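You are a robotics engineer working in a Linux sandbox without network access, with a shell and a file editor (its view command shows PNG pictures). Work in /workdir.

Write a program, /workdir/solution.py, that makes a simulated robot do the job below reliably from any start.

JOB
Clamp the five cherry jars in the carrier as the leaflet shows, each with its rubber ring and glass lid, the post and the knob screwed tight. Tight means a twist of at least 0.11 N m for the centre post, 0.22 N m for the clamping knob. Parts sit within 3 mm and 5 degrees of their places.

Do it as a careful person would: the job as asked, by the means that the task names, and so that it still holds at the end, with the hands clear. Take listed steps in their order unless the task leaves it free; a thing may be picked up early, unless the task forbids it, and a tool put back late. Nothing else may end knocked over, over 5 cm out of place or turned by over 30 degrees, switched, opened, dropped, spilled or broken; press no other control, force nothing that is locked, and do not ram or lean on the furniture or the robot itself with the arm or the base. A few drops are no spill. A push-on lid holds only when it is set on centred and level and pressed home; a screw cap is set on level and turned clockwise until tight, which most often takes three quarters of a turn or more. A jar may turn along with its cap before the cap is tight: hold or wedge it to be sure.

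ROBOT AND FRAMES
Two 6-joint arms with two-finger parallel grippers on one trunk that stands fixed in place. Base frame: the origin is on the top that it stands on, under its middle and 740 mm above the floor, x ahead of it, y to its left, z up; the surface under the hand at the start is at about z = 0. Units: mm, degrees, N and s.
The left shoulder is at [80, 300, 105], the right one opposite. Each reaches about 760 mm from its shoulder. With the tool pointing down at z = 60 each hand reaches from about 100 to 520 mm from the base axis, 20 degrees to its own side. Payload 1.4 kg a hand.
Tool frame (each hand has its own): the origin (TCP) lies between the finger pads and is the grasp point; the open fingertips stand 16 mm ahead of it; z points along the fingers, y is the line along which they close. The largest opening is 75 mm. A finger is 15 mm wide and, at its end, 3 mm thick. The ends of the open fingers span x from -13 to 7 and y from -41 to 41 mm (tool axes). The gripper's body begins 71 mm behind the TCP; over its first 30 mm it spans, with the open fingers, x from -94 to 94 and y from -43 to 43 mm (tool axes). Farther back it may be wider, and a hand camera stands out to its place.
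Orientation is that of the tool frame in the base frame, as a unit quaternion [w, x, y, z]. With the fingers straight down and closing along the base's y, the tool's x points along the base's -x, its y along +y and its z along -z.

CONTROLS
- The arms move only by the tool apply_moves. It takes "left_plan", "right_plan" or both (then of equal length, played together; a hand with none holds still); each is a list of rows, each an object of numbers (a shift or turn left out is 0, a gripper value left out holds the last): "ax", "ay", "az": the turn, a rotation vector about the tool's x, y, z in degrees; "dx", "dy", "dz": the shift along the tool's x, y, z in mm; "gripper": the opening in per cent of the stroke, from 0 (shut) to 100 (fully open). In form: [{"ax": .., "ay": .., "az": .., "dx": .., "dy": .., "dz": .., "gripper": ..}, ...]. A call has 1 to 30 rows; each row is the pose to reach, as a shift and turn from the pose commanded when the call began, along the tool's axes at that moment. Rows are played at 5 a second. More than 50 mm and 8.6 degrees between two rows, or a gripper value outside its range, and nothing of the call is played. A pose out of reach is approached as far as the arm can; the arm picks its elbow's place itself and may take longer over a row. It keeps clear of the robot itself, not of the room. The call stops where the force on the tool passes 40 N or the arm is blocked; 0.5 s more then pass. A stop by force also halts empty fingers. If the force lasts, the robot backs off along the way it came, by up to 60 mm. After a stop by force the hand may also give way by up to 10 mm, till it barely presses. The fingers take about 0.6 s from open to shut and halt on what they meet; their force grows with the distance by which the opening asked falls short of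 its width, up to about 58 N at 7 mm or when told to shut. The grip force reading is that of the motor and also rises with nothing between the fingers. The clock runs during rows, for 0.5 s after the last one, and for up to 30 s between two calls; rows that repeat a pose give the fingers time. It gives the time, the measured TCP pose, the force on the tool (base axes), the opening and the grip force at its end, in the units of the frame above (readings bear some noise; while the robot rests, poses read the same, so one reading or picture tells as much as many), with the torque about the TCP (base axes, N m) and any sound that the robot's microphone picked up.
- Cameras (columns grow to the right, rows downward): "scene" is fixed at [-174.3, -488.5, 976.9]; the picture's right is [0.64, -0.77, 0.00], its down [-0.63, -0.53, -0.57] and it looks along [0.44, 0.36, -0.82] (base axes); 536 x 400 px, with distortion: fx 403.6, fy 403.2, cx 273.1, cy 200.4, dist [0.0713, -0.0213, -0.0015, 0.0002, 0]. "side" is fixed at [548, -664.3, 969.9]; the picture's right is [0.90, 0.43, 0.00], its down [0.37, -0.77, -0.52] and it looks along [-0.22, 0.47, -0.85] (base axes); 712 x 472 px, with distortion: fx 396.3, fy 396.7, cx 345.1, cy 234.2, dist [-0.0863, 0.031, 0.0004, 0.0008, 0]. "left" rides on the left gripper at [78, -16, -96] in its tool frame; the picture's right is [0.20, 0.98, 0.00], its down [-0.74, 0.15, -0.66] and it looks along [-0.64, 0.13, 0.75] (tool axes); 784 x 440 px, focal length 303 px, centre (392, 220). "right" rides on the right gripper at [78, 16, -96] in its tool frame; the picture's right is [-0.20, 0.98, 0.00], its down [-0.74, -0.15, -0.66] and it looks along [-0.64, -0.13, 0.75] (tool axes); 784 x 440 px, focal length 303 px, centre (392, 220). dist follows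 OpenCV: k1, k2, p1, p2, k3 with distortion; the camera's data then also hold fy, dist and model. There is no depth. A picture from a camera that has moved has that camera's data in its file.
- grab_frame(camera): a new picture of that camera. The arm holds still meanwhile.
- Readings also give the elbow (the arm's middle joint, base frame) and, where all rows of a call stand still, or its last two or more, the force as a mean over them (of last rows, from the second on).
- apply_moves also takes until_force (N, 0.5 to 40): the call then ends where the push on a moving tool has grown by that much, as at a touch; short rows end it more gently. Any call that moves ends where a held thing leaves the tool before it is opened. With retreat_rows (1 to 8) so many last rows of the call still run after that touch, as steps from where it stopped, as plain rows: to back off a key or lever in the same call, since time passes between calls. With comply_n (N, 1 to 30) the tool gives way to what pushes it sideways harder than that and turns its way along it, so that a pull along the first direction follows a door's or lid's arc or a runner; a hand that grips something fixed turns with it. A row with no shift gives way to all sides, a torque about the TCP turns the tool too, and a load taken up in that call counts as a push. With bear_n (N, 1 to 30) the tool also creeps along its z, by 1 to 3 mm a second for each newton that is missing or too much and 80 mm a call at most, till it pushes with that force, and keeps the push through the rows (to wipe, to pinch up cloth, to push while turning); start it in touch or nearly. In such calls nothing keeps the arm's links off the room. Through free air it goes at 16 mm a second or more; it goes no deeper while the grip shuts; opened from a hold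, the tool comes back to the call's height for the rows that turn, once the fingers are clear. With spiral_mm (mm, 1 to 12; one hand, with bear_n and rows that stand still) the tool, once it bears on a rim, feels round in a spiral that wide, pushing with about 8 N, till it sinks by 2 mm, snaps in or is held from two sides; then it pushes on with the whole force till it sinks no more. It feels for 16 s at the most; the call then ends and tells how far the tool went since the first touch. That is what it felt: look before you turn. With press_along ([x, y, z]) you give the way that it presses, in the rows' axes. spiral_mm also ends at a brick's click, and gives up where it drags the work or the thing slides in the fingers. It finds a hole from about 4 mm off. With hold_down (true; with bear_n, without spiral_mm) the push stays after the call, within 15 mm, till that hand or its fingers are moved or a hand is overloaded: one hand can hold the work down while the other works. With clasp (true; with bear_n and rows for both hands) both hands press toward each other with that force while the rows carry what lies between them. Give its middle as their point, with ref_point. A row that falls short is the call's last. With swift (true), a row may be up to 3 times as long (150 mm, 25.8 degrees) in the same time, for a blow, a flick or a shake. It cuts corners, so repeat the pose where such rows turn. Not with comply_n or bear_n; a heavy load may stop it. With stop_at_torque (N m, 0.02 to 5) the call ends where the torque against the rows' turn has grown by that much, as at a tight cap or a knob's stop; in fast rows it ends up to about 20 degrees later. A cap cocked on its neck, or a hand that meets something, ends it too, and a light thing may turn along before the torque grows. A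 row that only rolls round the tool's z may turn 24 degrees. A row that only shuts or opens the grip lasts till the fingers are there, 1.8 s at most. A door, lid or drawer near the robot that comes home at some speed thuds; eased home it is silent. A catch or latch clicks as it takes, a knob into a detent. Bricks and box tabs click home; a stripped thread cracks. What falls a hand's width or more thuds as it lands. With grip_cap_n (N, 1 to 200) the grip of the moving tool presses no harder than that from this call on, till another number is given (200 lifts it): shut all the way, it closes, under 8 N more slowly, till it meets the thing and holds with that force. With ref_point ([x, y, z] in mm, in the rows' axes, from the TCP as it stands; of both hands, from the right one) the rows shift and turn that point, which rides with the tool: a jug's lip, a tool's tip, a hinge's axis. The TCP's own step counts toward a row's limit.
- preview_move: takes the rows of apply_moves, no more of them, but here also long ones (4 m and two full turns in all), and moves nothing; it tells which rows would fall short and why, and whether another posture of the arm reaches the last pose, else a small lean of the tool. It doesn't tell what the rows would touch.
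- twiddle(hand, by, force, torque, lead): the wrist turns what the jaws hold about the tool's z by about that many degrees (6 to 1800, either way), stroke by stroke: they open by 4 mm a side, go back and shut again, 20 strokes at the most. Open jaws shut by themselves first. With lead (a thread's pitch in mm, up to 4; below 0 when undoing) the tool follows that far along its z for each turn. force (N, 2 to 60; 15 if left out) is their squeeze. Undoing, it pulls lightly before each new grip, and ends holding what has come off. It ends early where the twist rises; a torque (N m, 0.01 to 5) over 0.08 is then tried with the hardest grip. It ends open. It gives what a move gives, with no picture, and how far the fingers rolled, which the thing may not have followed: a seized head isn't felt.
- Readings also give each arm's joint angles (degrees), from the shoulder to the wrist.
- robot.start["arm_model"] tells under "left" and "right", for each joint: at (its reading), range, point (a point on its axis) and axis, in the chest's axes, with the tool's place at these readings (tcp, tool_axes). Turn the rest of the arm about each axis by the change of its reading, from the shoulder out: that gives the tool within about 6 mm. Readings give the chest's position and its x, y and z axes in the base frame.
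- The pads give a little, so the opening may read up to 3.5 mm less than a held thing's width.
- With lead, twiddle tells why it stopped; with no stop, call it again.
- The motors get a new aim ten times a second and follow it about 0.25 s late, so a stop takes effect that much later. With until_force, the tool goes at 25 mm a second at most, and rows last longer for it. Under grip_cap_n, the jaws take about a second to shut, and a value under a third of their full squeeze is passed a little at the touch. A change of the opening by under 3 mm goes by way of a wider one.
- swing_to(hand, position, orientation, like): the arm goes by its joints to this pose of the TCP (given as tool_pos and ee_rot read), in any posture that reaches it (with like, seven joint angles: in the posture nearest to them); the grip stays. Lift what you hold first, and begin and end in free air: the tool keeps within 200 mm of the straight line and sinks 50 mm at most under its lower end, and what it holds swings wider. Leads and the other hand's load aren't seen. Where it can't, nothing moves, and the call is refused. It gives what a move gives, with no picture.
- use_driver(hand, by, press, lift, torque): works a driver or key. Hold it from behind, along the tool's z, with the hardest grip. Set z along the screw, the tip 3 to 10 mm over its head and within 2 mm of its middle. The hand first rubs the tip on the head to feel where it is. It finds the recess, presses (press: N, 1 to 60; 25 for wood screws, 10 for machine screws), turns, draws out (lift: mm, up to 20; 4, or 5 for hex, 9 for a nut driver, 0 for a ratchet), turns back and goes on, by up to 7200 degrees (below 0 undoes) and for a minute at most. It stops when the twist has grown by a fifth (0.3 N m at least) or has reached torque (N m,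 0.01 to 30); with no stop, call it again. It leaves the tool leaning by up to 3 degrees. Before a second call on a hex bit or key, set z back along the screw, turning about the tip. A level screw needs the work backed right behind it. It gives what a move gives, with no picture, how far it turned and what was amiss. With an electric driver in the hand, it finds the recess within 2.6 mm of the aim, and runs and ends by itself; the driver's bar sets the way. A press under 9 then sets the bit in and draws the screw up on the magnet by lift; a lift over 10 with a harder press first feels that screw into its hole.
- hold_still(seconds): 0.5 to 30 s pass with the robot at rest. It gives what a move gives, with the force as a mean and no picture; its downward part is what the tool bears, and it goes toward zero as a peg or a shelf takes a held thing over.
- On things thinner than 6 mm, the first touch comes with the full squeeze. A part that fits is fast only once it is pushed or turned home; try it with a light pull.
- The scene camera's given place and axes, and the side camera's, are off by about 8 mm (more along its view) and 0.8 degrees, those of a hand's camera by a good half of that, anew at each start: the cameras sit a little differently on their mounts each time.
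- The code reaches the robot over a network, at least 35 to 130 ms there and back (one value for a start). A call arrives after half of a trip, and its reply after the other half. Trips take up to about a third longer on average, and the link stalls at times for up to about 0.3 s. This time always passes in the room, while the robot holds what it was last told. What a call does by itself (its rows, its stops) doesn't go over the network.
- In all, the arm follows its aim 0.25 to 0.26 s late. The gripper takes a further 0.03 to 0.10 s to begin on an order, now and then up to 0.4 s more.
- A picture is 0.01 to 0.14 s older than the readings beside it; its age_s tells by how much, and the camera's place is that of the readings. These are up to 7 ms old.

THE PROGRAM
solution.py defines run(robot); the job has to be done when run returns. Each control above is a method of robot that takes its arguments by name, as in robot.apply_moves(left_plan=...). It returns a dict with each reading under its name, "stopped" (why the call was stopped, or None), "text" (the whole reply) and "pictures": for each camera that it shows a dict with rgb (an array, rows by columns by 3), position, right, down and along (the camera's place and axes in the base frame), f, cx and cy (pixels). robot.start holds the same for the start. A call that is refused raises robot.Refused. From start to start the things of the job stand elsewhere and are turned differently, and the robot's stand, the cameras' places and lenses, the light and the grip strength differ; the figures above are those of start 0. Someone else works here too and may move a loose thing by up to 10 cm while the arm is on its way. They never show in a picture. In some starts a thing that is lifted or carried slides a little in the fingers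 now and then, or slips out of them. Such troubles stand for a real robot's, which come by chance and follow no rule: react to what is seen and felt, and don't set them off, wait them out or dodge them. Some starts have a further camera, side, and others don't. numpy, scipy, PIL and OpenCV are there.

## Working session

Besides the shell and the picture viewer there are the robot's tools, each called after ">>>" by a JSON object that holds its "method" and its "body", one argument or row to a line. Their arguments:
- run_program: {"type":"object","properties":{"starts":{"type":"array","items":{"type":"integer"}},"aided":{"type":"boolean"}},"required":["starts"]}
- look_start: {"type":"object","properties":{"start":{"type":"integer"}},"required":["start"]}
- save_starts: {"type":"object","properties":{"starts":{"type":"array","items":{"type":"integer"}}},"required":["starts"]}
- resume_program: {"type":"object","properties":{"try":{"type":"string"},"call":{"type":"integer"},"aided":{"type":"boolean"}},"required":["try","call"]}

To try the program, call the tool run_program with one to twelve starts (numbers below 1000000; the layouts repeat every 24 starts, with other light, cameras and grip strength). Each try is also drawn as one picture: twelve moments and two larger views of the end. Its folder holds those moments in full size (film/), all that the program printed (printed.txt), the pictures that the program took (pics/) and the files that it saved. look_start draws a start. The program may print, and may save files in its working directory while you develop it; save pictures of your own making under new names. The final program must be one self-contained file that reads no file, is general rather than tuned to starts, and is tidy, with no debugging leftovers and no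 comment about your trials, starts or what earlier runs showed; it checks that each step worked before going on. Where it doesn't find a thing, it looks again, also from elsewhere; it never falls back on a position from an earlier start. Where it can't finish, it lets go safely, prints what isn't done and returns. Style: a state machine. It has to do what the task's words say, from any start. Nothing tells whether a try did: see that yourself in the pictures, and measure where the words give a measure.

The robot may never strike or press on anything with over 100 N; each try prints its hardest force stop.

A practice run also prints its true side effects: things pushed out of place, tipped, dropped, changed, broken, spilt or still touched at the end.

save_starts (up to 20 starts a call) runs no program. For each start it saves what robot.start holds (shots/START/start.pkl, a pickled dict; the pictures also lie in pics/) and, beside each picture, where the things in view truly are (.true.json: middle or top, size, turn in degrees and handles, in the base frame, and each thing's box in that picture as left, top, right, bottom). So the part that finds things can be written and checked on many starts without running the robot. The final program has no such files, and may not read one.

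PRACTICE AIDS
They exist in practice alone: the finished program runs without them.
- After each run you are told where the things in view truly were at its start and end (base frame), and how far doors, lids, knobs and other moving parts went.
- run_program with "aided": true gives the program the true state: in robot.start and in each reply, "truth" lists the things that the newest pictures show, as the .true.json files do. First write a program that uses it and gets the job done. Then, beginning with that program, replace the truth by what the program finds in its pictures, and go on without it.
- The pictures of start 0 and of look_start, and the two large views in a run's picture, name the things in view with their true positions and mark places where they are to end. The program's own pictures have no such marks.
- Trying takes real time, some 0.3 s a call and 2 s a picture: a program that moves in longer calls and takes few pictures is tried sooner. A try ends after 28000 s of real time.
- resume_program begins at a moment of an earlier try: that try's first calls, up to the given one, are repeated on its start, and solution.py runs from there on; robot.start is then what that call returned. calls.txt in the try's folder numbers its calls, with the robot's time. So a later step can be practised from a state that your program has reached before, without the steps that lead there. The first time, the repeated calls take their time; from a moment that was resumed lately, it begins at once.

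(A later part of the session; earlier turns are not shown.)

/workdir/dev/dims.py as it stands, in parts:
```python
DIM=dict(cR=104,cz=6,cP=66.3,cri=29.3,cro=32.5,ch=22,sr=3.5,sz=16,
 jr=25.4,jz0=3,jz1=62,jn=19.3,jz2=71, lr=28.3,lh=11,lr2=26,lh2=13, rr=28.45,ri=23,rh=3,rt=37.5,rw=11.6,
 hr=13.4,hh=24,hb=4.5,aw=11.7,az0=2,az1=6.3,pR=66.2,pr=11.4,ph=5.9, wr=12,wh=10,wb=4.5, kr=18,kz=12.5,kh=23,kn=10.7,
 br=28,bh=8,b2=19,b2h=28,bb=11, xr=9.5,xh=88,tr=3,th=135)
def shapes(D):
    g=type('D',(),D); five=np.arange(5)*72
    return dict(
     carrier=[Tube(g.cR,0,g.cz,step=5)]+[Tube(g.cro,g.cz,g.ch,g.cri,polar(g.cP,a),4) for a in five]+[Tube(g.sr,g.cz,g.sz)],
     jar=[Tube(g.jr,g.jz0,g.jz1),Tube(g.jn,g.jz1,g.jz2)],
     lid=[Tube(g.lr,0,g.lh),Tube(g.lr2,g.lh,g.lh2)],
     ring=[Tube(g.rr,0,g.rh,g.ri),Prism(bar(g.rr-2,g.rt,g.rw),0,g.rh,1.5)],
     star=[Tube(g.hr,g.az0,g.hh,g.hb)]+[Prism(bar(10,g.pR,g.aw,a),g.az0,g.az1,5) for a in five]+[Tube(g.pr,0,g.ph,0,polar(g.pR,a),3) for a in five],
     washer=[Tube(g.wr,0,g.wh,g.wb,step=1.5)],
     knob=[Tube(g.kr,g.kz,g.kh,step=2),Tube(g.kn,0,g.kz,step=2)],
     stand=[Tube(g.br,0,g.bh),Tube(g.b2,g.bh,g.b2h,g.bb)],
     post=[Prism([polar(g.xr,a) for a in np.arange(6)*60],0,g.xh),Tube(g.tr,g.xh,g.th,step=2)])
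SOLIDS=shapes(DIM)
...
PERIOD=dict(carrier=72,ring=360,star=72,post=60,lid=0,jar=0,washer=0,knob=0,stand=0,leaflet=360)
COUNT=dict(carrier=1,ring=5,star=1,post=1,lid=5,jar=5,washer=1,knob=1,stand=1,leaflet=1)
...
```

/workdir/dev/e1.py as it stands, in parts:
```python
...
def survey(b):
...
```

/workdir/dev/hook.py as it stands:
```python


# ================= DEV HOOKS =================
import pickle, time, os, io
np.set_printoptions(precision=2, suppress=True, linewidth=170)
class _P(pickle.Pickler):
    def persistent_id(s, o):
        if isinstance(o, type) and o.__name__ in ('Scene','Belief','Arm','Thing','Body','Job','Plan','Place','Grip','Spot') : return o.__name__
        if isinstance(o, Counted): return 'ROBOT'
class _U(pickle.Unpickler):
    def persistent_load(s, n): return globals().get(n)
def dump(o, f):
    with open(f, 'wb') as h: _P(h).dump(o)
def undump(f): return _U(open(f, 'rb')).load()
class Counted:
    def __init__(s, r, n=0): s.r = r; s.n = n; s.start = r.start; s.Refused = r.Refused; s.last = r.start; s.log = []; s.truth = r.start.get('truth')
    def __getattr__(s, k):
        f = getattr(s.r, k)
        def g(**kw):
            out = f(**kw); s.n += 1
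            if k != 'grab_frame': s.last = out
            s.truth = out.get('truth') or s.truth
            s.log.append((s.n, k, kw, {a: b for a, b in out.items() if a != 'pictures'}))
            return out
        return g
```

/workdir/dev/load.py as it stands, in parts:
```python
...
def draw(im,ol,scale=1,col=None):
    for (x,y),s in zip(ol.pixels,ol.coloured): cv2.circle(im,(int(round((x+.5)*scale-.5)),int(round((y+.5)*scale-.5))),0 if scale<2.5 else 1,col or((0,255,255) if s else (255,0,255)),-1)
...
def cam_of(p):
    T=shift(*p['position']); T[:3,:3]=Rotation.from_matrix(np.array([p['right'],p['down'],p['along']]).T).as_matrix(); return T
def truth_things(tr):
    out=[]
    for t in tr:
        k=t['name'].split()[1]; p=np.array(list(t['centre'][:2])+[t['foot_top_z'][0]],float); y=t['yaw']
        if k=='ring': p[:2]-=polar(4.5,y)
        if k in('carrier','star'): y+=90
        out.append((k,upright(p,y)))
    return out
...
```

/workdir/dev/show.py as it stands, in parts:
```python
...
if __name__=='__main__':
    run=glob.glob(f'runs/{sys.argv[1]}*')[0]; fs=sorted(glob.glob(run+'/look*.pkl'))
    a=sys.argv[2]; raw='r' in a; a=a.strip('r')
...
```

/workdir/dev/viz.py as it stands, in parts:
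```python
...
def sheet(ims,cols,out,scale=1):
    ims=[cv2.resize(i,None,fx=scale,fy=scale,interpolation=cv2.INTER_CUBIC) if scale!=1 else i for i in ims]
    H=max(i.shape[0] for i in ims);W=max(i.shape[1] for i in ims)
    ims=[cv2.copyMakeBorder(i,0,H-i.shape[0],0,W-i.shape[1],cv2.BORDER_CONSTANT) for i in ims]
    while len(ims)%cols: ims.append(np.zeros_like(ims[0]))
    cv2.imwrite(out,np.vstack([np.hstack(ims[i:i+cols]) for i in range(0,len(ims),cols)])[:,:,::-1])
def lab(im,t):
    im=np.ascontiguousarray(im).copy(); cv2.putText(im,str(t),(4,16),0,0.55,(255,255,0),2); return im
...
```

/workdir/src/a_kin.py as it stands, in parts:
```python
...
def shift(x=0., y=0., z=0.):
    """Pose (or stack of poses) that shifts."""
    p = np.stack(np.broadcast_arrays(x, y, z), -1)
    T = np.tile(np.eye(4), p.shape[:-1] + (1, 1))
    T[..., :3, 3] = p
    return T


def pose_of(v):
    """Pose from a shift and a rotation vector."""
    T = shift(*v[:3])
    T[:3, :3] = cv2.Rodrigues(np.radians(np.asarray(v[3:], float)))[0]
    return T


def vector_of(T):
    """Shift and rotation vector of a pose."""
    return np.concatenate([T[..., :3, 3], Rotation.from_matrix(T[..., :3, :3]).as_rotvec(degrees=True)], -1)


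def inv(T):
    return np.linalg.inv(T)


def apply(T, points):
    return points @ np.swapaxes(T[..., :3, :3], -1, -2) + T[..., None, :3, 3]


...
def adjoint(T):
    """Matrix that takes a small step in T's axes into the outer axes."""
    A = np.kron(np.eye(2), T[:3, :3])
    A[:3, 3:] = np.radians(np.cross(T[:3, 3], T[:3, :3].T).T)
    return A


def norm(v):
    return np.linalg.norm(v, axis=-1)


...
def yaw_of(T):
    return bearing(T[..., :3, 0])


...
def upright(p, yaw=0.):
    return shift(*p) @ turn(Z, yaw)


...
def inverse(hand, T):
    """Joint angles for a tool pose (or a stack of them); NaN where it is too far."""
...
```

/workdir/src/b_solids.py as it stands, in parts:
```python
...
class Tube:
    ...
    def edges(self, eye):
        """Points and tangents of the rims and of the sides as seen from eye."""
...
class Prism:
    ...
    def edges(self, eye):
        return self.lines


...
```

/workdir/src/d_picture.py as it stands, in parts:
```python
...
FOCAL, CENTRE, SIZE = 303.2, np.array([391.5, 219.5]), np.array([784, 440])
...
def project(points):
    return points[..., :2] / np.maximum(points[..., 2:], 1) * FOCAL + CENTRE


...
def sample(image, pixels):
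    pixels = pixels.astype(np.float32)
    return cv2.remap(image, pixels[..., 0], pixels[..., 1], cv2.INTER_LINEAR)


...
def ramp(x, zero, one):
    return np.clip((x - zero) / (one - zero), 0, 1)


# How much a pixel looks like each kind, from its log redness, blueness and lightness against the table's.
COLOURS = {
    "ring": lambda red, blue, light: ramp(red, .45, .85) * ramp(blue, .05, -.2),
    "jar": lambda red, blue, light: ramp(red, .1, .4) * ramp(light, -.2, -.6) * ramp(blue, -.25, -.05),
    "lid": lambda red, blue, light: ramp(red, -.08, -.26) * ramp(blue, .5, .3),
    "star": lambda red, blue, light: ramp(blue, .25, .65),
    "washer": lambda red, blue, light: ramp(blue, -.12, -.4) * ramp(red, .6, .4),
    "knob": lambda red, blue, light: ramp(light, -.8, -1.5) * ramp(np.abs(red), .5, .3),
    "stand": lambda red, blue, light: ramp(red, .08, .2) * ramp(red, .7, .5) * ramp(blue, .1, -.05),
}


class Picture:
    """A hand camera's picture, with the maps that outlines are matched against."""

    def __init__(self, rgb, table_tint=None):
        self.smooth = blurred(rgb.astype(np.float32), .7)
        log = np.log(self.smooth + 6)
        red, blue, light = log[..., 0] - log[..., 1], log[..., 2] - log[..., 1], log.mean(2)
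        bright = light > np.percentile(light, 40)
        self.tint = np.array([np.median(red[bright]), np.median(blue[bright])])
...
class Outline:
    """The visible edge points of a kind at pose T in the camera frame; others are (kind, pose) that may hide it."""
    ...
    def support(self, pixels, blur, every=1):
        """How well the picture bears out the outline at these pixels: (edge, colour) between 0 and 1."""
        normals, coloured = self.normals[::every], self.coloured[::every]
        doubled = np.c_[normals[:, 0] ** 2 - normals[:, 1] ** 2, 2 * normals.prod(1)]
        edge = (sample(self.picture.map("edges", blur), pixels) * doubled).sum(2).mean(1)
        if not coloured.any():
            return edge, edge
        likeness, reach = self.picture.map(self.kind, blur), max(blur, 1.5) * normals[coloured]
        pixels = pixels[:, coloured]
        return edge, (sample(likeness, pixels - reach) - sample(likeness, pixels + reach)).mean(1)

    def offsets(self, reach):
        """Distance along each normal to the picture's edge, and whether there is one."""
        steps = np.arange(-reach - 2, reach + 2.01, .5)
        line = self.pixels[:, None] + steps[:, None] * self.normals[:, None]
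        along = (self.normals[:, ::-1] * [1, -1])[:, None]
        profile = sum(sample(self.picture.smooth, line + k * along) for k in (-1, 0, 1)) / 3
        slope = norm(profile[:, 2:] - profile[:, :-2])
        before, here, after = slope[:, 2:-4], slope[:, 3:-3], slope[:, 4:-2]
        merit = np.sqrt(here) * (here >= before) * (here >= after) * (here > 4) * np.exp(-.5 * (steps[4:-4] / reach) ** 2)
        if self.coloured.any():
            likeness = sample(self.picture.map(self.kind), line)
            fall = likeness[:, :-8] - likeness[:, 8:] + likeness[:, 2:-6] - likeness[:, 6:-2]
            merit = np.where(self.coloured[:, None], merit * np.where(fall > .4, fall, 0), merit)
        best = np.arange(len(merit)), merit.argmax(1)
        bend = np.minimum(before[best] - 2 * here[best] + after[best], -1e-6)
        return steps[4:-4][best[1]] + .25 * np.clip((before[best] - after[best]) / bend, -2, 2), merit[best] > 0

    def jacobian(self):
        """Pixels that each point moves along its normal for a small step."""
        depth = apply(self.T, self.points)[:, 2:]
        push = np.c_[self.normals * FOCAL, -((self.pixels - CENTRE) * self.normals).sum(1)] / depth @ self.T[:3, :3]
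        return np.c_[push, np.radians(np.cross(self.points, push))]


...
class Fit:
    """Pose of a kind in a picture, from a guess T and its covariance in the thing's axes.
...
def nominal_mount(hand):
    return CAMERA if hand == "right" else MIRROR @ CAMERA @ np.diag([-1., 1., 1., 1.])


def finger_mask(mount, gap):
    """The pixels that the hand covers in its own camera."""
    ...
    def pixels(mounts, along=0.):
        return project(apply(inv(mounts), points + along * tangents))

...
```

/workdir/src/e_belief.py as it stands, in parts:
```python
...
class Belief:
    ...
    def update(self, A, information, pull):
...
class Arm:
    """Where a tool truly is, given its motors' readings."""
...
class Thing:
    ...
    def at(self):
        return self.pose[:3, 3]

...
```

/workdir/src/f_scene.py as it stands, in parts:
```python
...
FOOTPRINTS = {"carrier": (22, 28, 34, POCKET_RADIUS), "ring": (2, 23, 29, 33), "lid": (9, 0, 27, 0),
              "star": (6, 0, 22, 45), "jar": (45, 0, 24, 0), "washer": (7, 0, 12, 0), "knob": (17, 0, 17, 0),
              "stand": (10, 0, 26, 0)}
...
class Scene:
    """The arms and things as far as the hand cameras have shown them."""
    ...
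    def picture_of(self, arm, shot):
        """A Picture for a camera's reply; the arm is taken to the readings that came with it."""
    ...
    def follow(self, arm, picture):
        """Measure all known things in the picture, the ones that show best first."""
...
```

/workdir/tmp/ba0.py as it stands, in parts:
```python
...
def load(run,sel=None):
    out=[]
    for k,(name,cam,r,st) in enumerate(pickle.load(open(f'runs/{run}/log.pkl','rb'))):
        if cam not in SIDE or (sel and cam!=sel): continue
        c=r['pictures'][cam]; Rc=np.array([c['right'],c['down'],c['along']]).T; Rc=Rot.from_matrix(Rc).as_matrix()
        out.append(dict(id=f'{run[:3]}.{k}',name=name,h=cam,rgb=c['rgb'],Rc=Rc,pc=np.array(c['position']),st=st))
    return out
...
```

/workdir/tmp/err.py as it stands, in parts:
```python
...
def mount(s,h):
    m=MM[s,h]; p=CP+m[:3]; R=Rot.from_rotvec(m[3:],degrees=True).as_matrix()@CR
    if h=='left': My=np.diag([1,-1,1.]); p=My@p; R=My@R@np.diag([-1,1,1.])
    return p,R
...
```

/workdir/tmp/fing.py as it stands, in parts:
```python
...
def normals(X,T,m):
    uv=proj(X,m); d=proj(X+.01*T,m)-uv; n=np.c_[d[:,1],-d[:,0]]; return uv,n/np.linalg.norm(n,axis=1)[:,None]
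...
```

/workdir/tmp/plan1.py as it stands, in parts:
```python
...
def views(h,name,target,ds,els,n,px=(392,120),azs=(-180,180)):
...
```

View /workdir/tmp/a.png

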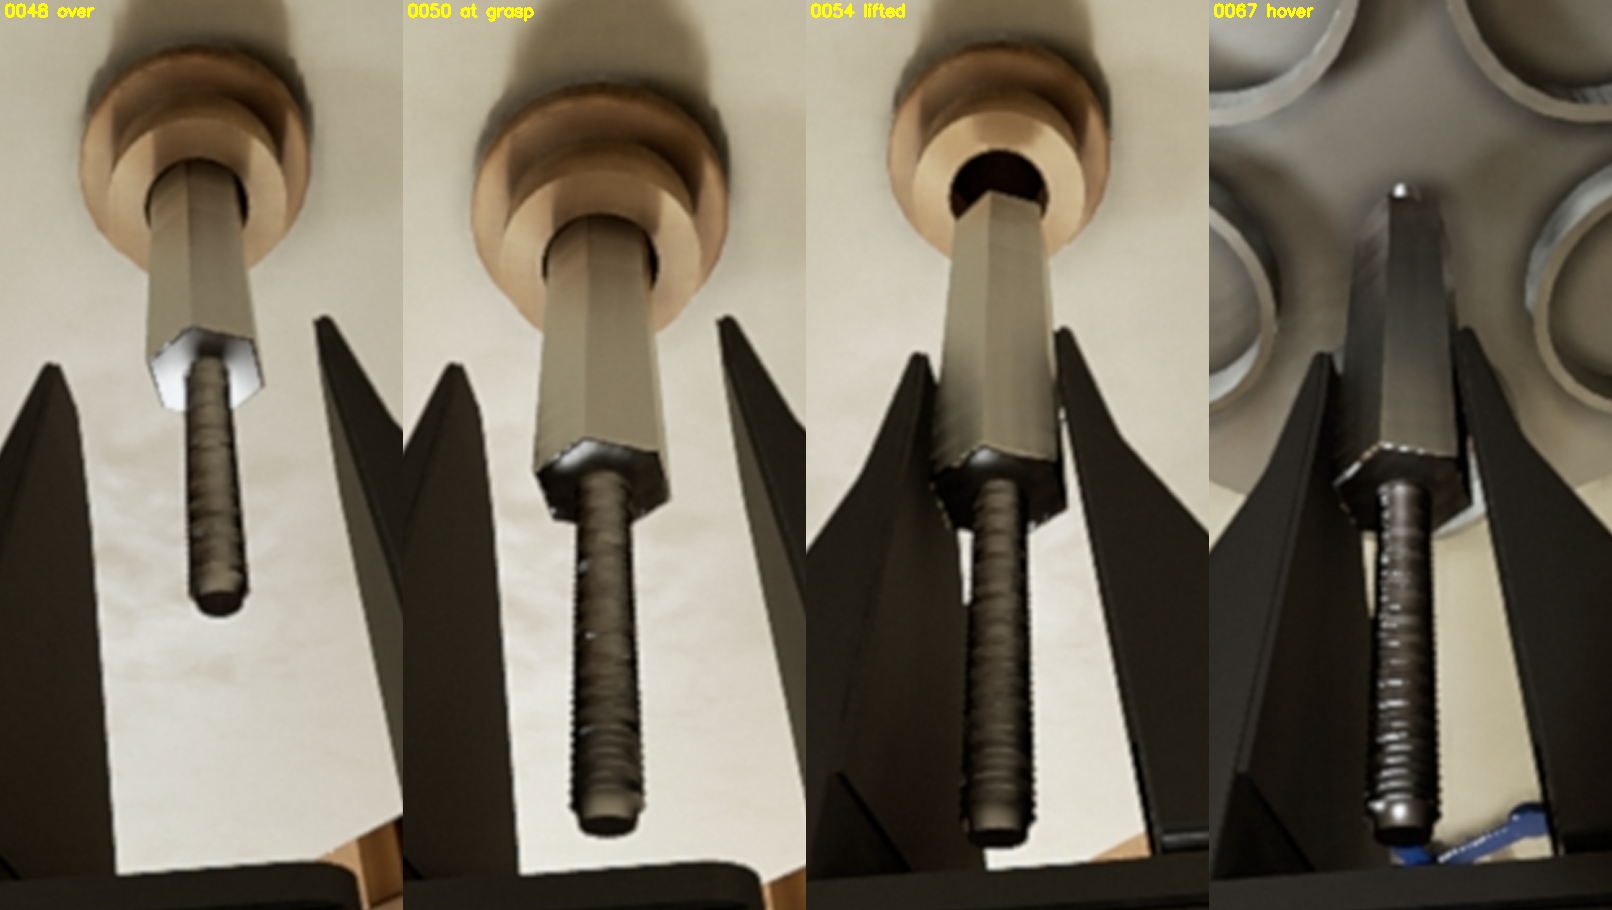

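```bash
cd /workdir && cat > tmp/c1.py <<'E'
exec(open('dev/load.py').read())
S={}
for run in sorted(glob.glob('runs/009_*')):
    V,tr=pickle.load(open(run+'/survey.pkl','rb')); cams,qs,arms,things=pickle.load(open('tmp/sv_'+run[-2:]+'.pkl','rb'))
    keep=[]
    for k in FOOTPRINTS: keep+=[t for t in sorted([t for t in things if t[0]==k],key=lambda t:t[3]-t[2])[:COUNT[k]] if t[2]>1]
    for v,c in zip(V,cams):
        h=v['hand']; p=Picture(v['pic']['rgb'],np.median(arms[h][2],0)); p.hidden=finger_mask(arms[h][0],74.9); F=np.dstack(p.colour)
        for k,T,_,_ in keep:
            if k=='carrier': continue
            T=inv(c)@T
            if T[2,3]<50 or norm(T[:3,3])>420: continue
            o=Outline(p,k,T)
            if o.share<.9 or not o.coloured.any(): continue
            px,n=o.pixels[o.coloured],o.normals[o.coloured]
            S.setdefault(k,[]).append([np.median(sample(F,(px+d*n)[None])[0],0) for d in (-4,-2,-1,0,1,2,4)])
for k,s in S.items():
    s=np.array(s); print(k,len(s))
    for j,n in enumerate(('red','blue','light')): print('  ',n,np.median(s[:,:,j],0),'inside pct',np.percentile(s[:,1 if k=='ring' else 0,j],[3,15,85,97]),'out',np.percentile(s[:,6,j],[3,97]))
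E
timeout 300 python tmp/c1.py
```

```text
ring 99
   red [0.87 0.89 0.83 0.69 0.48 0.31 0.21] inside pct [0.64 0.83 1.   1.09] out [0.16 0.37]
   blue [-0.5  -0.55 -0.48 -0.38 -0.27 -0.21 -0.18] inside pct [-0.66 -0.61 -0.49 -0.38] out [-0.31 -0.13]
   light [-0.77 -0.76 -0.75 -0.77 -0.77 -0.72 -0.6 ] inside pct [-1.33 -1.11 -0.69 -0.65] out [-1.24 -0.39]
jar 68
   red [0.3  0.21 0.14 0.08 0.05 0.04 0.03] inside pct [0.09 0.2  0.38 0.5 ] out [-0.01  0.12]
   blue [-0.07 -0.08 -0.08 -0.06 -0.05 -0.05 -0.04] inside pct [-0.13 -0.1  -0.05 -0.03] out [-0.1   0.02]
   light [-1.04 -0.91 -0.72 -0.57 -0.44 -0.36 -0.23] inside pct [-1.45 -1.35 -0.78 -0.53] out [-0.74  0.07]
washer 20
   red [0.24 0.22 0.19 0.16 0.1  0.06 0.03] inside pct [0.04 0.07 0.28 0.32] out [0.01 0.1 ]
   blue [-0.54 -0.49 -0.39 -0.25 -0.14 -0.07 -0.04] inside pct [-0.78 -0.64 -0.34 -0.17] out [-0.14  0.01]
   light [-0.58 -0.55 -0.53 -0.5  -0.43 -0.39 -0.26] inside pct [-1.05 -0.76 -0.19  0.09] out [-0.95 -0.06]
lid 74
   red [-0.31 -0.25 -0.15 -0.07 -0.02 -0.    0.01] inside pct [-0.34 -0.33 -0.28 -0.21] out [-0.02  0.06]
   blue [-0.09 -0.1  -0.09 -0.06 -0.03 -0.02 -0.01] inside pct [-0.12 -0.1  -0.07 -0.06] out [-0.08  0.04]
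   light [-0.57 -0.54 -0.48 -0.34 -0.16 -0.07 -0.03] inside pct [-0.75 -0.66 -0.48 -0.38] out [-0.34  0.08]
knob 23
   red [0.16 0.16 0.11 0.07 0.04 0.04 0.04] inside pct [0.02 0.06 0.19 0.22] out [0.01 0.1 ]
   blue [-0.03 -0.08 -0.08 -0.05 -0.04 -0.04 -0.04] inside pct [-0.1  -0.07  0.02  0.07] out [-0.11 -0.01]
   light [-2.   -1.82 -1.37 -0.85 -0.48 -0.36 -0.3 ] inside pct [-2.53 -2.24 -0.74 -0.21] out [-0.82 -0.12]
star 13
   red [-0.47 -0.38 -0.24 -0.09 -0.02  0.01  0.03] inside pct [-0.6  -0.57 -0.45 -0.4 ] out [0.01 0.05]
   blue [ 0.75  0.69  0.57  0.35  0.14  0.03 -0.03] inside pct [0.68 0.73 0.79 0.83] out [-0.06 -0.  ]
   light [-1.21 -1.19 -1.14 -0.95 -0.62 -0.48 -0.38] inside pct [-1.46 -1.27 -1.1  -1.06] out [-0.62 -0.19]
stand 27
   red [0.2  0.18 0.14 0.08 0.05 0.03 0.02] inside pct [0.05 0.18 0.21 0.23] out [0.   0.05]
   blue [-0.18 -0.16 -0.12 -0.07 -0.04 -0.02 -0.02] inside pct [-0.23 -0.21 -0.15 -0.06] out [-0.05 -0.01]
   light [-0.53 -0.52 -0.46 -0.36 -0.26 -0.24 -0.14] inside pct [-0.71 -0.64 -0.42 -0.26] out [-0.32 -0.08]
```

```bash
cd /workdir && python - <<'E'
p='/workdir/src/d_picture.py'; s=open(p).read()
a=s.index('COLOURS = {'); b=s.index('class Picture')
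s=s[:a]+'''COLOURS = {
    "ring": lambda red, blue, light: ramp(red, .25, .85) * ramp(blue, -.1, -.28),
    "jar": lambda red, blue, light: ramp(red, .04, .36) * ramp(light, -.15, -.6) * ramp(blue, -.24, -.13),
    "lid": lambda red, blue, light: ramp(red, -.01, -.27) * ramp(blue, .25, .08),
    "star": lambda red, blue, light: ramp(blue, .05, .68),
    "washer": lambda red, blue, light: ramp(blue, -.07, -.48) * ramp(red, .5, .35),
    "knob": lambda red, blue, light: ramp(light, -.5, -1.7) * ramp(np.abs(red), .45, .28) * ramp(blue, .4, .2),
    "stand": lambda red, blue, light: ramp(red, .03, .19) * ramp(red, .45, .3) * ramp(blue, 0, -.1) * ramp(blue, -.45, -.3),
}


'''+s[b:]
s=s.replace("max(blur, 1.5) * normals","max(blur, 2.) * normals").replace("np.where(fall > .4, fall, 0)","np.where(fall > .25, fall, 0)")
open(p,'w').write(s)
E
cat >> dev/hook.py <<'E'
def _wrap_epoch(name):
    f = getattr(Thing, name)
    def g(s, *a, **k):
        s.epoch = getattr(s, 'epoch', 0) + 1
        return f(s, *a, **k)
    setattr(Thing, name, g)
_wrap_epoch('put'); _wrap_epoch('loosen')
E
cat > dev/ba.py <<'E'
exec(open('dev/load.py').read())
class Inst:
    def __init__(s,kind,local,hand,sigma,prior=None): s.kind,s.local,s.hand,s.sigma=kind,local.copy(),hand,np.array(sigma,float); s.prior=(local if prior is None else prior).copy()
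class Session:
    def __init__(s,arms):
        s.sc=Scene(); s.P0=s.sc.belief.covariance.copy(); s.mean={h:a.errors.copy() for h,a in s.sc.arms.items()}
        for h,a in s.sc.arms.items(): a.mount,a.errors,a.tints=arms[h][0].copy(),arms[h][1].copy(),arms[h][2]; a.mount0=a.mount.copy(); a.errors[a.REST]=0
        s.views=[]; s.inst=[]
    def add(s,h,shot,insts,gap=74.9,rest=None):
        a=s.sc.arms[h]; q=inverse(h,cam_of(shot)@inv(nominal_mount(h)))
        s.views.append(dict(h=h,q=q,rgb=shot['rgb'],gap=gap,inst=insts,rest=np.zeros(6) if rest is None else rest.copy(),cache=None))
    def arm(s,v):
        a=s.sc.arms[v['h']]; a.q=v['q']; a.errors[a.REST]=v['rest']; return a
    def pose(s,a,i): return a.pose@i.local if i.hand else i.local
    def picture(s,v):
        a=s.arm(v); p=Picture(v['rgb'],np.median(a.tints,0)); p.hidden=finger_mask(a.mount,v['gap']); return p
    def associate(s,reach,far=430):
        for v in s.views:
            a=s.arm(v); p=s.picture(v); view=inv(a.pose@a.mount); v['cache']=[]
            Ts={i:view@s.pose(a,i) for i in v['inst']}
            for i,T in Ts.items():
                if norm(T[:3,3])>far or T[2,3]<0: continue
                o=Outline(p,i.kind,T,[(j.kind,U) for j,U in Ts.items() if j is not i and norm(U[:3,3]-T[:3,3])<220])
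                if len(o.points)<15: continue
                d,ok=o.offsets(reach if norm(T[:3,3])<250 else max(1.5,reach*.6))
                if ok.mean()>.3: v['cache'].append((i,o.index[ok],(o.pixels+d[:,None]*o.normals)[ok],o.normals[ok],o.coloured[ok],[len(x.edges(inv(T)[:3,3])[0]) for x in SOLIDS[i.kind]]))
    def normal(s,KEYS,c,stats):
        n0=72+12; idx={i:n0+6*k for k,i in enumerate(s.inst)}; nv=n0+6*len(s.inst); nr=nv+6*len(s.views); N=nr+len(KEYS); H=np.zeros((N,N)); g=np.zeros(N)
        for vi,v in enumerate(s.views):
            a=s.arm(v); cam=a.pose@a.mount; view=inv(cam); Ja=a.jacobian(); hi=int(v['h']=='right'); sl=a.slots[:30]; Jr=Ja[:,a.slots[30:]]; Ja=Ja[:,sl]
            for i,index,uv,n,col,cnt in v['cache']:
                W=s.pose(a,i); T=view@W; eye=inv(T)[:3,3]; X_=points(SOLIDS[i.kind],eye,cnt)[index]; Xc=apply(T,X_); P=project(Xc); r=((uv-P)*n).sum(1)
                push=np.c_[n*FOCAL,-((P-CENTRE)*n).sum(1)]/Xc[:,2:]@T[:3,:3]; J=np.c_[push,np.radians(np.cross(X_,push))]; B=J@adjoint(inv(W))
                Js=[J,-B@adjoint(cam)]; ix=list(range(idx[i],idx[i]+6))+list(range(72+6*hi,78+6*hi))
                if not i.hand: Js+=[-B@Ja,-B@Jr]; ix+=list(sl)+list(range(nv+6*vi,nv+6*vi+6))
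                for j,k in enumerate(KEYS):
                    if k in USES[i.kind]: Js.append((((points(SD[k][i.kind],eye,cnt)[index]-X_)/1e-4)*push).sum(1)[:,None]); ix.append(nr+j)
                J=np.hstack(Js); C=np.c_[n,col]*Fit.COMMON_NOISE*[1,1,1]; spacing=np.median(norm(np.diff(uv,axis=0)))
                w=min(spacing/5,1)/(.5*(1+(r/c)**2))**2*WEIGHT.get(i.kind,1)
                CW=C*w[:,None]; K=np.linalg.inv(C.T@CW+np.eye(3)); JC=J.T@CW
                H[np.ix_(ix,ix)]+=J.T@(J*w[:,None])-JC@K@JC.T; g[ix]+=J.T@(w*r)-JC@K@(CW.T@r); stats.setdefault(i.kind,[]).append(np.abs(r))
            ix=np.arange(nv+6*vi,nv+6*vi+6); w=1/Arm.SIGMA[30:]**2; H[ix,ix]+=w; g[ix]-=w*v['rest']
        Pi=np.linalg.inv(s.P0+1e-8*np.eye(72)); e=np.concatenate([np.r_[(a.errors-s.mean[h])[:30],np.zeros(6)] for h,a in s.sc.arms.items()]); H[:72,:72]+=Pi; g[:72]-=Pi@e
        for hi,a in enumerate(s.sc.arms.values()):
            ix=np.arange(72+6*hi,78+6*hi); w=1/np.array([.3,.3,.5,.15,.15,.2])**2; H[ix,ix]+=w; g[ix]-=w*vector_of(inv(a.mount0)@a.mount)
        for i,k in idx.items():
            ix=np.arange(k,k+6); w=1/i.sigma**2; H[ix,ix]+=w; g[ix]-=w*vector_of(inv(i.prior)@i.local)
        sol=np.linalg.solve(H[:nr,:nr],np.c_[g[:nr],H[:nr,nr:]]); s.sol,s.idx,s.nv=sol,idx,nv
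        return H[nr:,nr:]-H[nr:,:nr]@sol[:,1:],g[nr:]-H[nr:,:nr]@sol[:,0]
    def step(s,dd):
        x=s.sol[:,0]-s.sol[:,1:]@dd
        for hi,a in enumerate(s.sc.arms.values()): a.errors[:30]+=x[a.slots[:30]]; a.mount=a.mount@pose_of(x[72+6*hi:78+6*hi])
        for i,k in s.idx.items(): i.local=i.local@pose_of(x[k:k+6])
        for vi,v in enumerate(s.views): v['rest']=v['rest']+x[s.nv+6*vi:s.nv+6*vi+6]
def points(solids,eye,cnt): return np.vstack([x.edges(eye)[0] for x in solids])
def freeze(S,ref):
    for k in S:
        for x,y in zip(S[k],ref[k]):
            if isinstance(x,Tube): x.step=y.step
WEIGHT=dict(jar=.3,stand=.3)
def from_survey(run):
    V,tr=pickle.load(open(run+'/survey.pkl','rb')); cams,qs,arms,things=pickle.load(open('tmp/sv_'+run[-2:]+'.pkl','rb')); s=Session(arms); OB=truth_things(tr)
    for k in FOOTPRINTS:
        for t in sorted([t for t in things if t[0]==k],key=lambda t:t[3]-t[2])[:COUNT[k]]:
            if t[2]<1: continue
            T=upright([*t[1][:2,3],RACK_HEIGHT*(k=='ring')],yaw_of(t[1])); m=[U for kk,U in OB if kk==k and norm((U-T)[:2,3])<18]; P=T.copy()
            if m and k!='star': P[:2,3]=m[0][:2,3]
            s.inst.append(Inst(k,T,None,[.3 if m and k!='star' else 20]*2+[.2 if k=='ring' else .02,.02,.02,20 if PERIOD[k] else .01],P))
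    for v in V: s.add(v['hand'],v['pic'],list(s.inst))
    s.name=run; return s
def from_looks(runs,skip=()):
    s=None; table={}
    fs=[f for run in runs for f in sorted(glob.glob(glob.glob(f'runs/{run}*')[0]+'/look*.pkl')) if int(f[-8:-4]) not in skip]
    for f in fs:
        sc,h,shot,tag=undump(f)[:4]; a=sc.arms[h]; sc.follow(a,sc.picture_of(a,shot))
        if s is None: s=Session({h_:(b.mount,b.errors,b.tints) for h_,b in sc.arms.items()})
        L=[]; b=s.sc.arms[h]; b.q=a.q; b.errors[b.REST]=0
        for t in sc.things:
            held=isinstance(t.parent,Arm)
            if held and t.parent is not a: continue
            ep=lambda t:() if t is None else t.hand if isinstance(t,Arm) else (int(t.slots[0]),getattr(t,'epoch',0),ep(t.parent))
            key=ep(t); T=t.local if held else b.pose@inv(a.pose)@t.pose
            if key not in table:
                if not t.seen and not held: continue
                flat_=t.parent is None
                if flat_: T=upright([*T[:2,3],round(t.at[2]/16)*16],yaw_of(T))
                table[key]=Inst(t.kind,T,h if held else None,[20,20,.05 if flat_ else 10,.03 if flat_ else 3,.03 if flat_ else 3,20 if PERIOD[t.kind] else .01]); s.inst.append(table[key])
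            L.append(table[key])
        s.add(h,shot,L,a.gap); s.views[-1]['f']=f
    s.name=runs[0]; return s
def adjust(SS,reaches,fixed=(),free_from=2,verbose=True):
    global SD,USES
    KEYS=[k for k in DIM if k not in fixed]; D0=dict(DIM)
    for it,reach in enumerate(reaches):
        SOLIDS.update(shapes(DIM))
        for s in SS: s.associate(reach)
        for sub in range(3):
            SD={k:shapes({**DIM,k:DIM[k]+1e-4}) for k in KEYS}; e=np.array([50,40,200.])
            USES={kind:[k for k in KEYS if np.abs(points(SD[k][kind],e,0)-points(SOLIDS[kind],e,0)).max()>0] for kind in SOLIDS}
            stats={}; Hs=[s.normal(KEYS,max(.6*reach,1),stats) for s in SS]; w=.5 if it>=free_from and sub==2 else 1e9
            H=sum(h for h,g in Hs)+w*np.eye(len(KEYS)); dd=np.linalg.solve(H,sum(g for h,g in Hs))
            for s in SS: s.step(dd)
        for k,d in zip(KEYS,dd): DIM[k]=round(DIM[k]+d,3)+.00013
        if verbose: print(reach,{k:round(float(np.median(np.concatenate(v))),2) for k,v in stats.items()},flush=True)
    SOLIDS.update(shapes(DIM)); sig=np.sqrt(np.diag(np.linalg.inv(H)))
    print(' '.join(f'{k}={DIM[k]:.2f}({s_:.2f})' for k,s_ in zip(KEYS,sig)))
def overlay(s,v,scale=2,box=(200,0,600,400)):
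    a=s.arm(v); p=s.picture(v); view=inv(a.pose@a.mount); Ts={i:view@s.pose(a,i) for i in v['inst']}; im=cv2.resize(v['rgb'],None,fx=scale,fy=scale,interpolation=cv2.INTER_CUBIC)
    for i,T in Ts.items():
        if norm(T[:3,3])<450 and T[2,3]>0: draw(im,Outline(p,i.kind,T,[(j.kind,U) for j,U in Ts.items() if j is not i and norm(U[:3,3]-T[:3,3])<220]),scale)
    return im[int(box[1]*scale):int(box[3]*scale),int(box[0]*scale):int(box[2]*scale)]
for _k in DIM: DIM[_k]+=.00013
E
sed -i 's/xr=9.5,xh=88,tr=3,th=135/xr=9.8,xh=86,tr=3.4,th=129/' dev/dims.py
cat > tmp/b1.py <<'E'
exec(open('dev/ba.py').read())
SS=[from_survey(f'runs/009_start{n}') for n in (24,29,38,42,46)]+[from_looks(['010'])]
adjust(SS,[6,5,4,3,3,2.5,2,2,2],fixed=('az0','jz0','sz','sr'))
s=SS[-1]; sheet([overlay(s,s.views[i],1.35) for i in (0,1,2,3,4,6)],3,'tmp/a.png')
for i in s.inst: print(i.kind,i.hand,vector_of(i.local))
E
time timeout 550 python tmp/b1.py
```

```text
Traceback (most recent call last):
  File "/workdir/tmp/b1.py", line 3, in <module>
    adjust(SS,[6,5,4,3,3,2.5,2,2,2],fixed=('az0','jz0','sz','sr'))
    ~~~~~~^^^^^^^^^^^^^^^^^^^^^^^^^^^^^^^^^^^^^^^^^^^^^^^^^^^^^^^^
  File "<string>", line 99, in adjust
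ValueError: operands could not be broadcast together with shapes (1318,3) (1308,3) 

real	0m8.146s
user	0m7.727s
sys	0m0.403s
```

```bash
cd /workdir && sed -i 's/DIM\[k\]=round(DIM\[k\]+d,3)+.00013/DIM[k]+=d/; s/^for _k in DIM: DIM\[_k\]+=.00013/for _k in DIM: DIM[_k]+=np.random.default_rng(len(_k)+sum(map(ord,_k))*ord(_k[0])).uniform(.001,.009)/; s/1e-4/1e-6/g' dev/ba.py && time timeout 550 python tmp/b1.py
```

```text
6 {'ring': 0.29, 'carrier': 0.73, 'jar': 0.98, 'washer': 0.38, 'knob': 0.36, 'lid': 0.88, 'star': 0.54, 'stand': 0.83, 'post': 0.78}
5 {'ring': 0.27, 'carrier': 0.66, 'jar': 0.87, 'washer': 0.38, 'knob': 0.37, 'lid': 0.86, 'star': 0.52, 'stand': 0.77, 'post': 0.71}
4 {'ring': 0.24, 'carrier': 0.48, 'jar': 0.73, 'washer': 0.35, 'knob': 0.34, 'lid': 0.73, 'star': 0.5, 'stand': 0.69, 'post': 0.69}
3 {'ring': 0.24, 'carrier': 0.25, 'jar': 0.6, 'washer': 0.22, 'knob': 0.36, 'lid': 0.54, 'star': 0.29, 'stand': 0.49, 'post': 0.44}
3 {'ring': 0.24, 'carrier': 0.23, 'jar': 0.6, 'washer': 0.21, 'knob': 0.37, 'lid': 0.54, 'star': 0.34, 'stand': 0.45, 'post': 0.4}
2.5 {'ring': 0.24, 'carrier': 0.22, 'jar': 0.54, 'washer': 0.2, 'knob': 0.37, 'lid': 0.46, 'star': 0.38, 'stand': 0.43, 'post': 0.37}
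2 {'ring': 0.23, 'carrier': 0.21, 'jar': 0.53, 'washer': 0.2, 'knob': 0.34, 'lid': 0.4, 'star': 0.4, 'stand': 0.4, 'post': 0.36}
2 {'ring': 0.23, 'carrier': 0.21, 'jar': 0.51, 'washer': 0.2, 'knob': 0.31, 'lid': 0.31, 'star': 0.4, 'stand': 0.38, 'post': 0.38}
2 {'ring': 0.23, 'carrier': 0.21, 'jar': 0.5, 'washer': 0.2, 'knob': 0.28, 'lid': 0.21, 'star': 0.41, 'stand': 0.37, 'post': 0.39}
cR=102.77(0.06) cz=8.82(0.13) cP=65.81(0.03) cri=28.88(0.02) cro=32.06(0.02) ch=22.71(0.13) jr=25.78(0.05) jz1=61.01(0.20) jn=20.58(0.04) jz2=70.30(0.20) lr=28.51(0.03) lh=11.32(0.06) lr2=28.51(0.02) lh2=11.48(0.06) rr=28.68(0.03) ri=22.77(0.03) rh=2.39(0.07) rt=37.91(0.05) rw=12.27(0.07) hr=14.24(0.03) hh=21.91(0.12) hb=4.29(0.05) aw=14.49(0.08) az1=3.64(0.14) pR=66.20(0.06) pr=12.26(0.04) ph=3.55(0.14) wr=11.95(0.07) wh=9.76(0.18) wb=3.77(0.08) kr=18.22(0.08) kz=12.77(0.37) kh=23.17(0.30) kn=10.72(0.32) br=28.47(0.07) bh=6.02(0.21) b2=19.90(0.05) b2h=24.02(0.21) bb=11.76(0.06) xr=10.56(0.12) xh=84.93(0.79) tr=3.75(0.05) th=129.18(1.17)
lid None [ 274.54 -352.45   -0.     -0.02   -0.      0.21]
lid None [ 182.84 -498.4    -0.     -0.     -0.01    0.21]
stand None [ 413.8  -492.87    0.01    0.     -0.      0.21]
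lid None [ 161.81 -371.14   -0.      0.01    0.02    0.21]
washer None [ 350.5  -286.03    0.     -0.     -0.      0.2 ]
post right [  -2.43    0.2    75.98 -159.66  -82.63    1.95]
lid None [ 149.6  -225.84   -0.     -0.02   -0.      0.02]
ring None [497.59  73.26  16.     0.     0.01 174.88]
carrier None [302.77 -48.32   0.01   0.04   0.     9.24]
real	1m17.825s
user	1m17.455s
sys	0m0.342s
```

```bash
cd /workdir && cat > tmp/v6.py <<'E'
exec(open('dev/load.py').read())
logs={r[:3]:pickle.load(open(f'runs/{r}/log.pkl','rb')) for r in('004_start0','005_start0')}
def g(k,i,c=(392,150),w=110):
    im=list(logs[k][i][2]['pictures'].values())[0]['rgb']; return lab(cv2.resize(im[max(c[1]-w,0):c[1]+w,c[0]-w:c[0]+w],None,fx=1.8,fy=1.8,interpolation=cv2.INTER_CUBIC),f'{k} {i}')
sheet([g('005',i,(392,120)) for i in (22,23,24,11,12,13,14,8,9,10,4,5)],4,'tmp/a.png')
E
timeout 100 python tmp/v6.py
```

```text
(no output)
```

View /workdir/tmp/a.png

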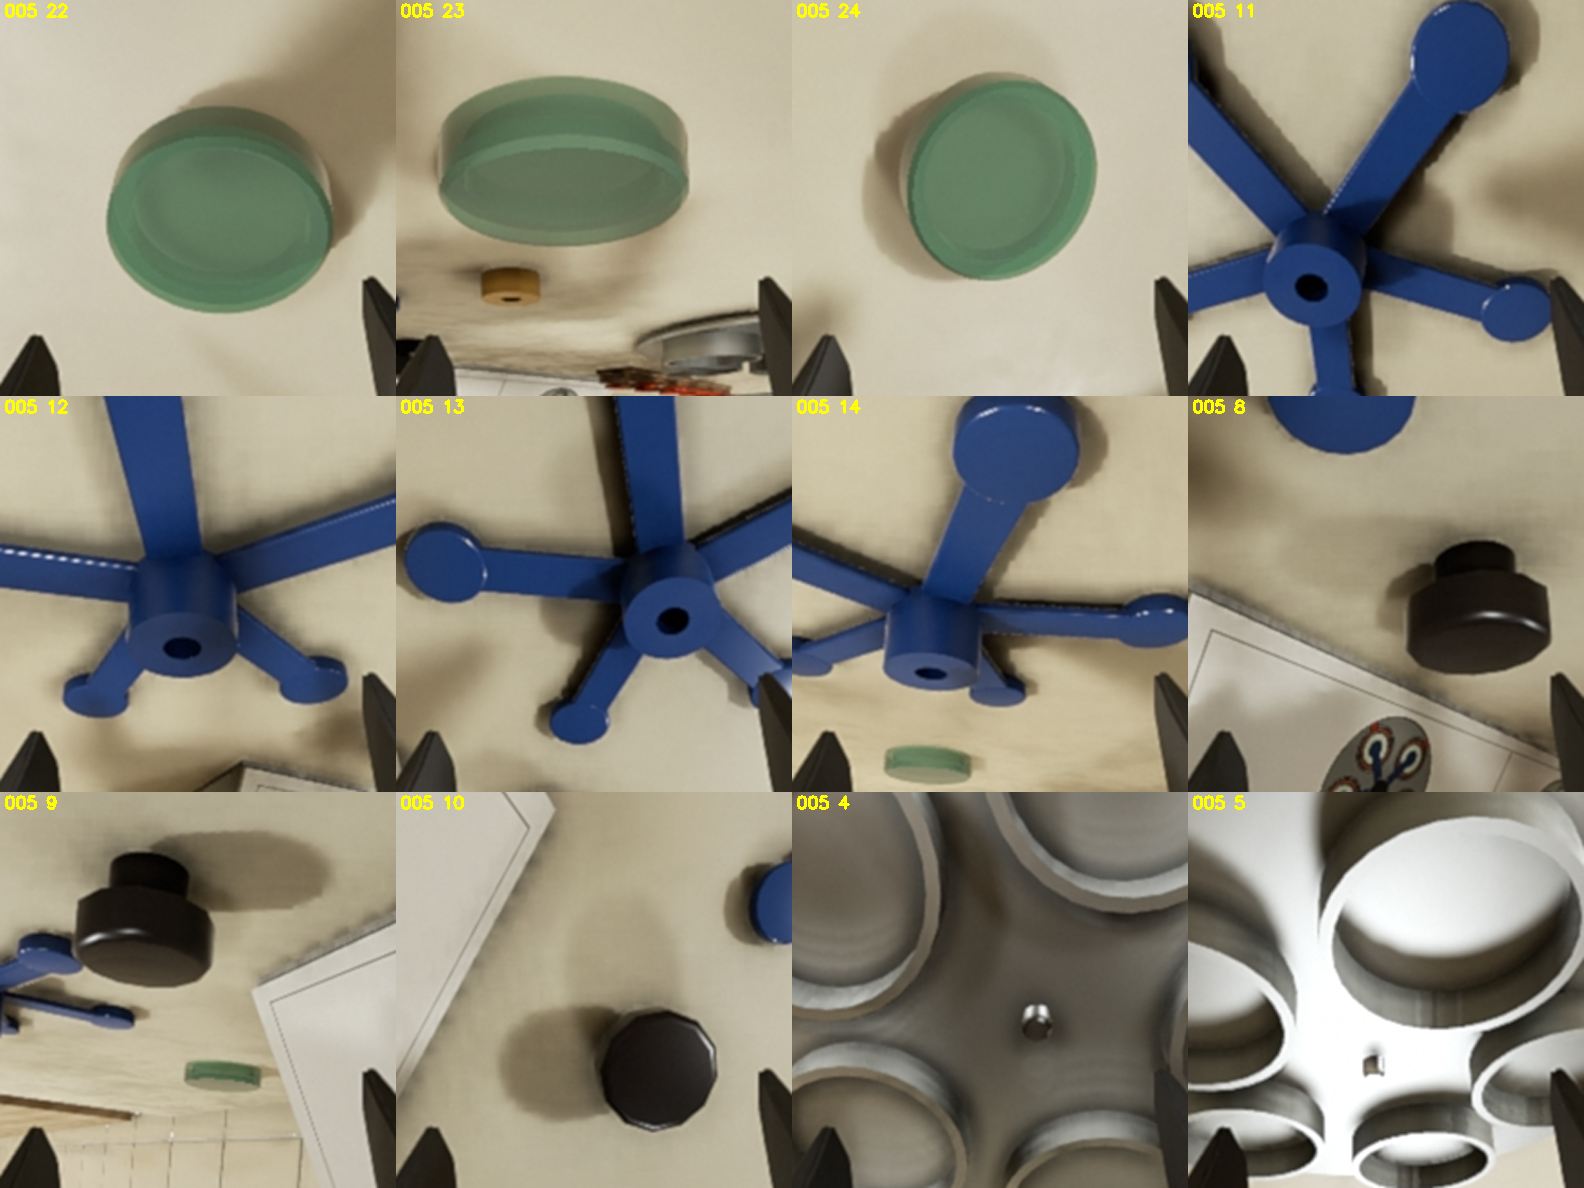

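```bash
cd /workdir && python - <<'E'
p='dev/dims.py'; s=open(p).read(); b=s.index('def shapes')
s='''DIM=dict(cR=102.8,cz=8.,cP=65.9,cri=28.9,cro=32.05,ch=22.3,sr=2.7,sz=14,
 jr=25.7,jz0=3,jz1=61,jn=20.4,jz2=70.5, lr=28.5,lh=9,lr2=28.5,lh2=13, rr=28.6,ri=22.85,rh=2.7,rt=37.8,rw=12.2,
 hr=14.2,hh=22,hb=4.3,aw=14.3,az0=0.05,az1=4,pR=66.1,pr=12.2,ph=4.1, wr=12,wh=10,wb=4, kr=18.2,kz=11.5,kh=23,kn=10.7,
 br=28.3,bh=6,b2=19.9,b2h=24,bb=11.7, xr=10.3,xh=85,tr=3.7,th=129)
'''+s[b:]
open(p,'w').write(s)
E
cat >> dev/ba.py <<'E'
def from_old():
    sc,_=undump('runs/010_start0/survey.pkl'); s=Session({h:(b.mount,b.errors,b.tints) for h,b in sc.arms.items()}); V,OB,D=pickle.load(open('tmp/ba3.pkl','rb'))
    logs={r[:3]:pickle.load(open(f'runs/{r}/log.pkl','rb')) for r in('004_start0','005_start0')}
    for o in OB:
        k=o['kind']; T=upright([*o['p'][:2],16*(k=='ring')],o['yaw']); P=T.copy(); known=o['p0'] is not None
        if known: P[:2,3]=o['p0'][:2]
        s.inst.append(Inst(k,T,None,[.3 if known else 20]*2+[3 if k=='post' else .2 if k=='ring' else .02,.02,.02,20 if PERIOD[k] else .01],P))
    for v in V:
        s.add(v['h'],logs[v['id'][:3]][int(v['id'][4:])][2]['pictures'][v['h']],list(s.inst)); w=s.views[-1]; a=s.arm(w); C=shift(*v['p']); C[:3,:3]=v['R']; w['rest']=vector_of(inv(a.pose)@C@inv(a.mount))
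    s.name='old'; return s
E
cat > tmp/b1.py <<'E'
exec(open('dev/ba.py').read())
SS=[from_survey(f'runs/009_start{n}') for n in (24,29,38,46)]+[from_old(),from_looks(['010'])]
adjust(SS,[5,4,3,3,2.5,2,2,2,1.5,1.5],fixed=('az0','jz0'),free_from=3)
s=SS[-1]; ims=[overlay(s,s.views[i],1.35) for i in (1,2,6)]; s=SS[-2]
for k in ('jar','star','lid'):
    d=lambda v:min(norm((inv(s.arm(v).pose@s.arm(v).mount)@i.local)[:3,3]-[0,-20,120]) for i in s.inst if i.kind==k)
    ims.append(overlay(s,min(s.views,key=d),2.25,(272,10,512,250)))
sheet(ims,3,'tmp/a.png')
for i in SS[-1].inst+[i for i in s.inst if i.kind=='post']: print(i.kind,i.hand,vector_of(i.local))
E
time timeout 550 python tmp/b1.py
```

```text
5 {'ring': 0.27, 'carrier': 0.48, 'jar': 0.91, 'washer': 0.33, 'knob': 0.54, 'lid': 0.75, 'star': 0.7, 'stand': 0.56, 'post': 0.89}
4 {'ring': 0.25, 'carrier': 0.35, 'jar': 0.69, 'washer': 0.31, 'knob': 0.52, 'lid': 0.66, 'star': 0.62, 'stand': 0.49, 'post': 0.69}
3 {'ring': 0.23, 'carrier': 0.29, 'jar': 0.58, 'washer': 0.29, 'knob': 0.45, 'lid': 0.56, 'star': 0.54, 'stand': 0.43, 'post': 0.57}
3 {'ring': 0.23, 'carrier': 0.28, 'jar': 0.57, 'washer': 0.29, 'knob': 0.43, 'lid': 0.53, 'star': 0.54, 'stand': 0.43, 'post': 0.56}
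2.5 {'ring': 0.21, 'carrier': 0.25, 'jar': 0.52, 'washer': 0.25, 'knob': 0.37, 'lid': 0.43, 'star': 0.49, 'stand': 0.39, 'post': 0.47}
2 {'ring': 0.2, 'carrier': 0.23, 'jar': 0.51, 'washer': 0.24, 'knob': 0.34, 'lid': 0.36, 'star': 0.46, 'stand': 0.36, 'post': 0.43}
2 {'ring': 0.19, 'carrier': 0.23, 'jar': 0.5, 'washer': 0.23, 'knob': 0.33, 'lid': 0.32, 'star': 0.45, 'stand': 0.35, 'post': 0.4}
2 {'ring': 0.19, 'carrier': 0.22, 'jar': 0.5, 'washer': 0.22, 'knob': 0.33, 'lid': 0.3, 'star': 0.43, 'stand': 0.34, 'post': 0.41}
1.5 {'ring': 0.19, 'carrier': 0.21, 'jar': 0.49, 'washer': 0.22, 'knob': 0.31, 'lid': 0.29, 'star': 0.4, 'stand': 0.34, 'post': 0.39}
1.5 {'ring': 0.19, 'carrier': 0.21, 'jar': 0.48, 'washer': 0.22, 'knob': 0.31, 'lid': 0.28, 'star': 0.4, 'stand': 0.34, 'post': 0.38}
cR=103.04(0.04) cz=7.89(0.05) cP=66.02(0.02) cri=28.99(0.01) cro=32.15(0.01) ch=21.88(0.05) sr=3.69(0.03) sz=14.15(0.08) jr=25.67(0.04) jz1=61.89(0.10) jn=20.70(0.04) jz2=71.28(0.11) lr=28.21(0.03) lh=7.83(0.04) lr2=28.43(0.02) lh2=11.68(0.04) rr=28.53(0.02) ri=22.94(0.02) rh=2.99(0.02) rt=37.55(0.03) rw=11.67(0.04) hr=14.10(0.02) hh=22.88(0.05) hb=4.51(0.03) aw=14.10(0.04) az1=5.15(0.04) pR=66.14(0.04) pr=11.88(0.02) ph=5.42(0.04) wr=11.94(0.03) wh=9.72(0.05) wb=4.11(0.04) kr=18.14(0.04) kz=12.58(0.06) kh=23.73(0.06) kn=10.70(0.05) br=27.91(0.06) bh=7.03(0.11) b2=20.05(0.04) b2h=24.03(0.12) bb=11.81(0.06) xr=10.72(0.03) xh=77.83(0.55) tr=3.73(0.02) th=123.46(0.57)
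post None [ 413.28 -492.31    9.97   -0.3    -0.14  -13.35]
lid None [ 274.42 -351.76   -0.     -0.     -0.      0.1 ]
lid None [ 184.29 -497.94   -0.     -0.     -0.      0.1 ]
stand None [ 413.45 -492.25    0.     -0.     -0.      0.1 ]
lid None [ 162.89 -371.22   -0.      0.      0.01    0.1 ]
washer None [ 349.5  -284.33    0.     -0.     -0.     -0.07]
post right [  -3.36   -0.45   71.43 -159.48  -82.12    3.05]
lid None [ 149.3  -225.66   -0.     -0.01   -0.01   -0.02]
ring None [494.53  74.49  16.     0.    -0.01 175.66]
carrier None [301.46 -47.98   0.01   0.01   0.01   9.52]
post None [ 418.15 -487.29    5.59   -0.      0.    -11.11]
real	2m5.071s
user	2m3.961s
sys	0m0.462s
```

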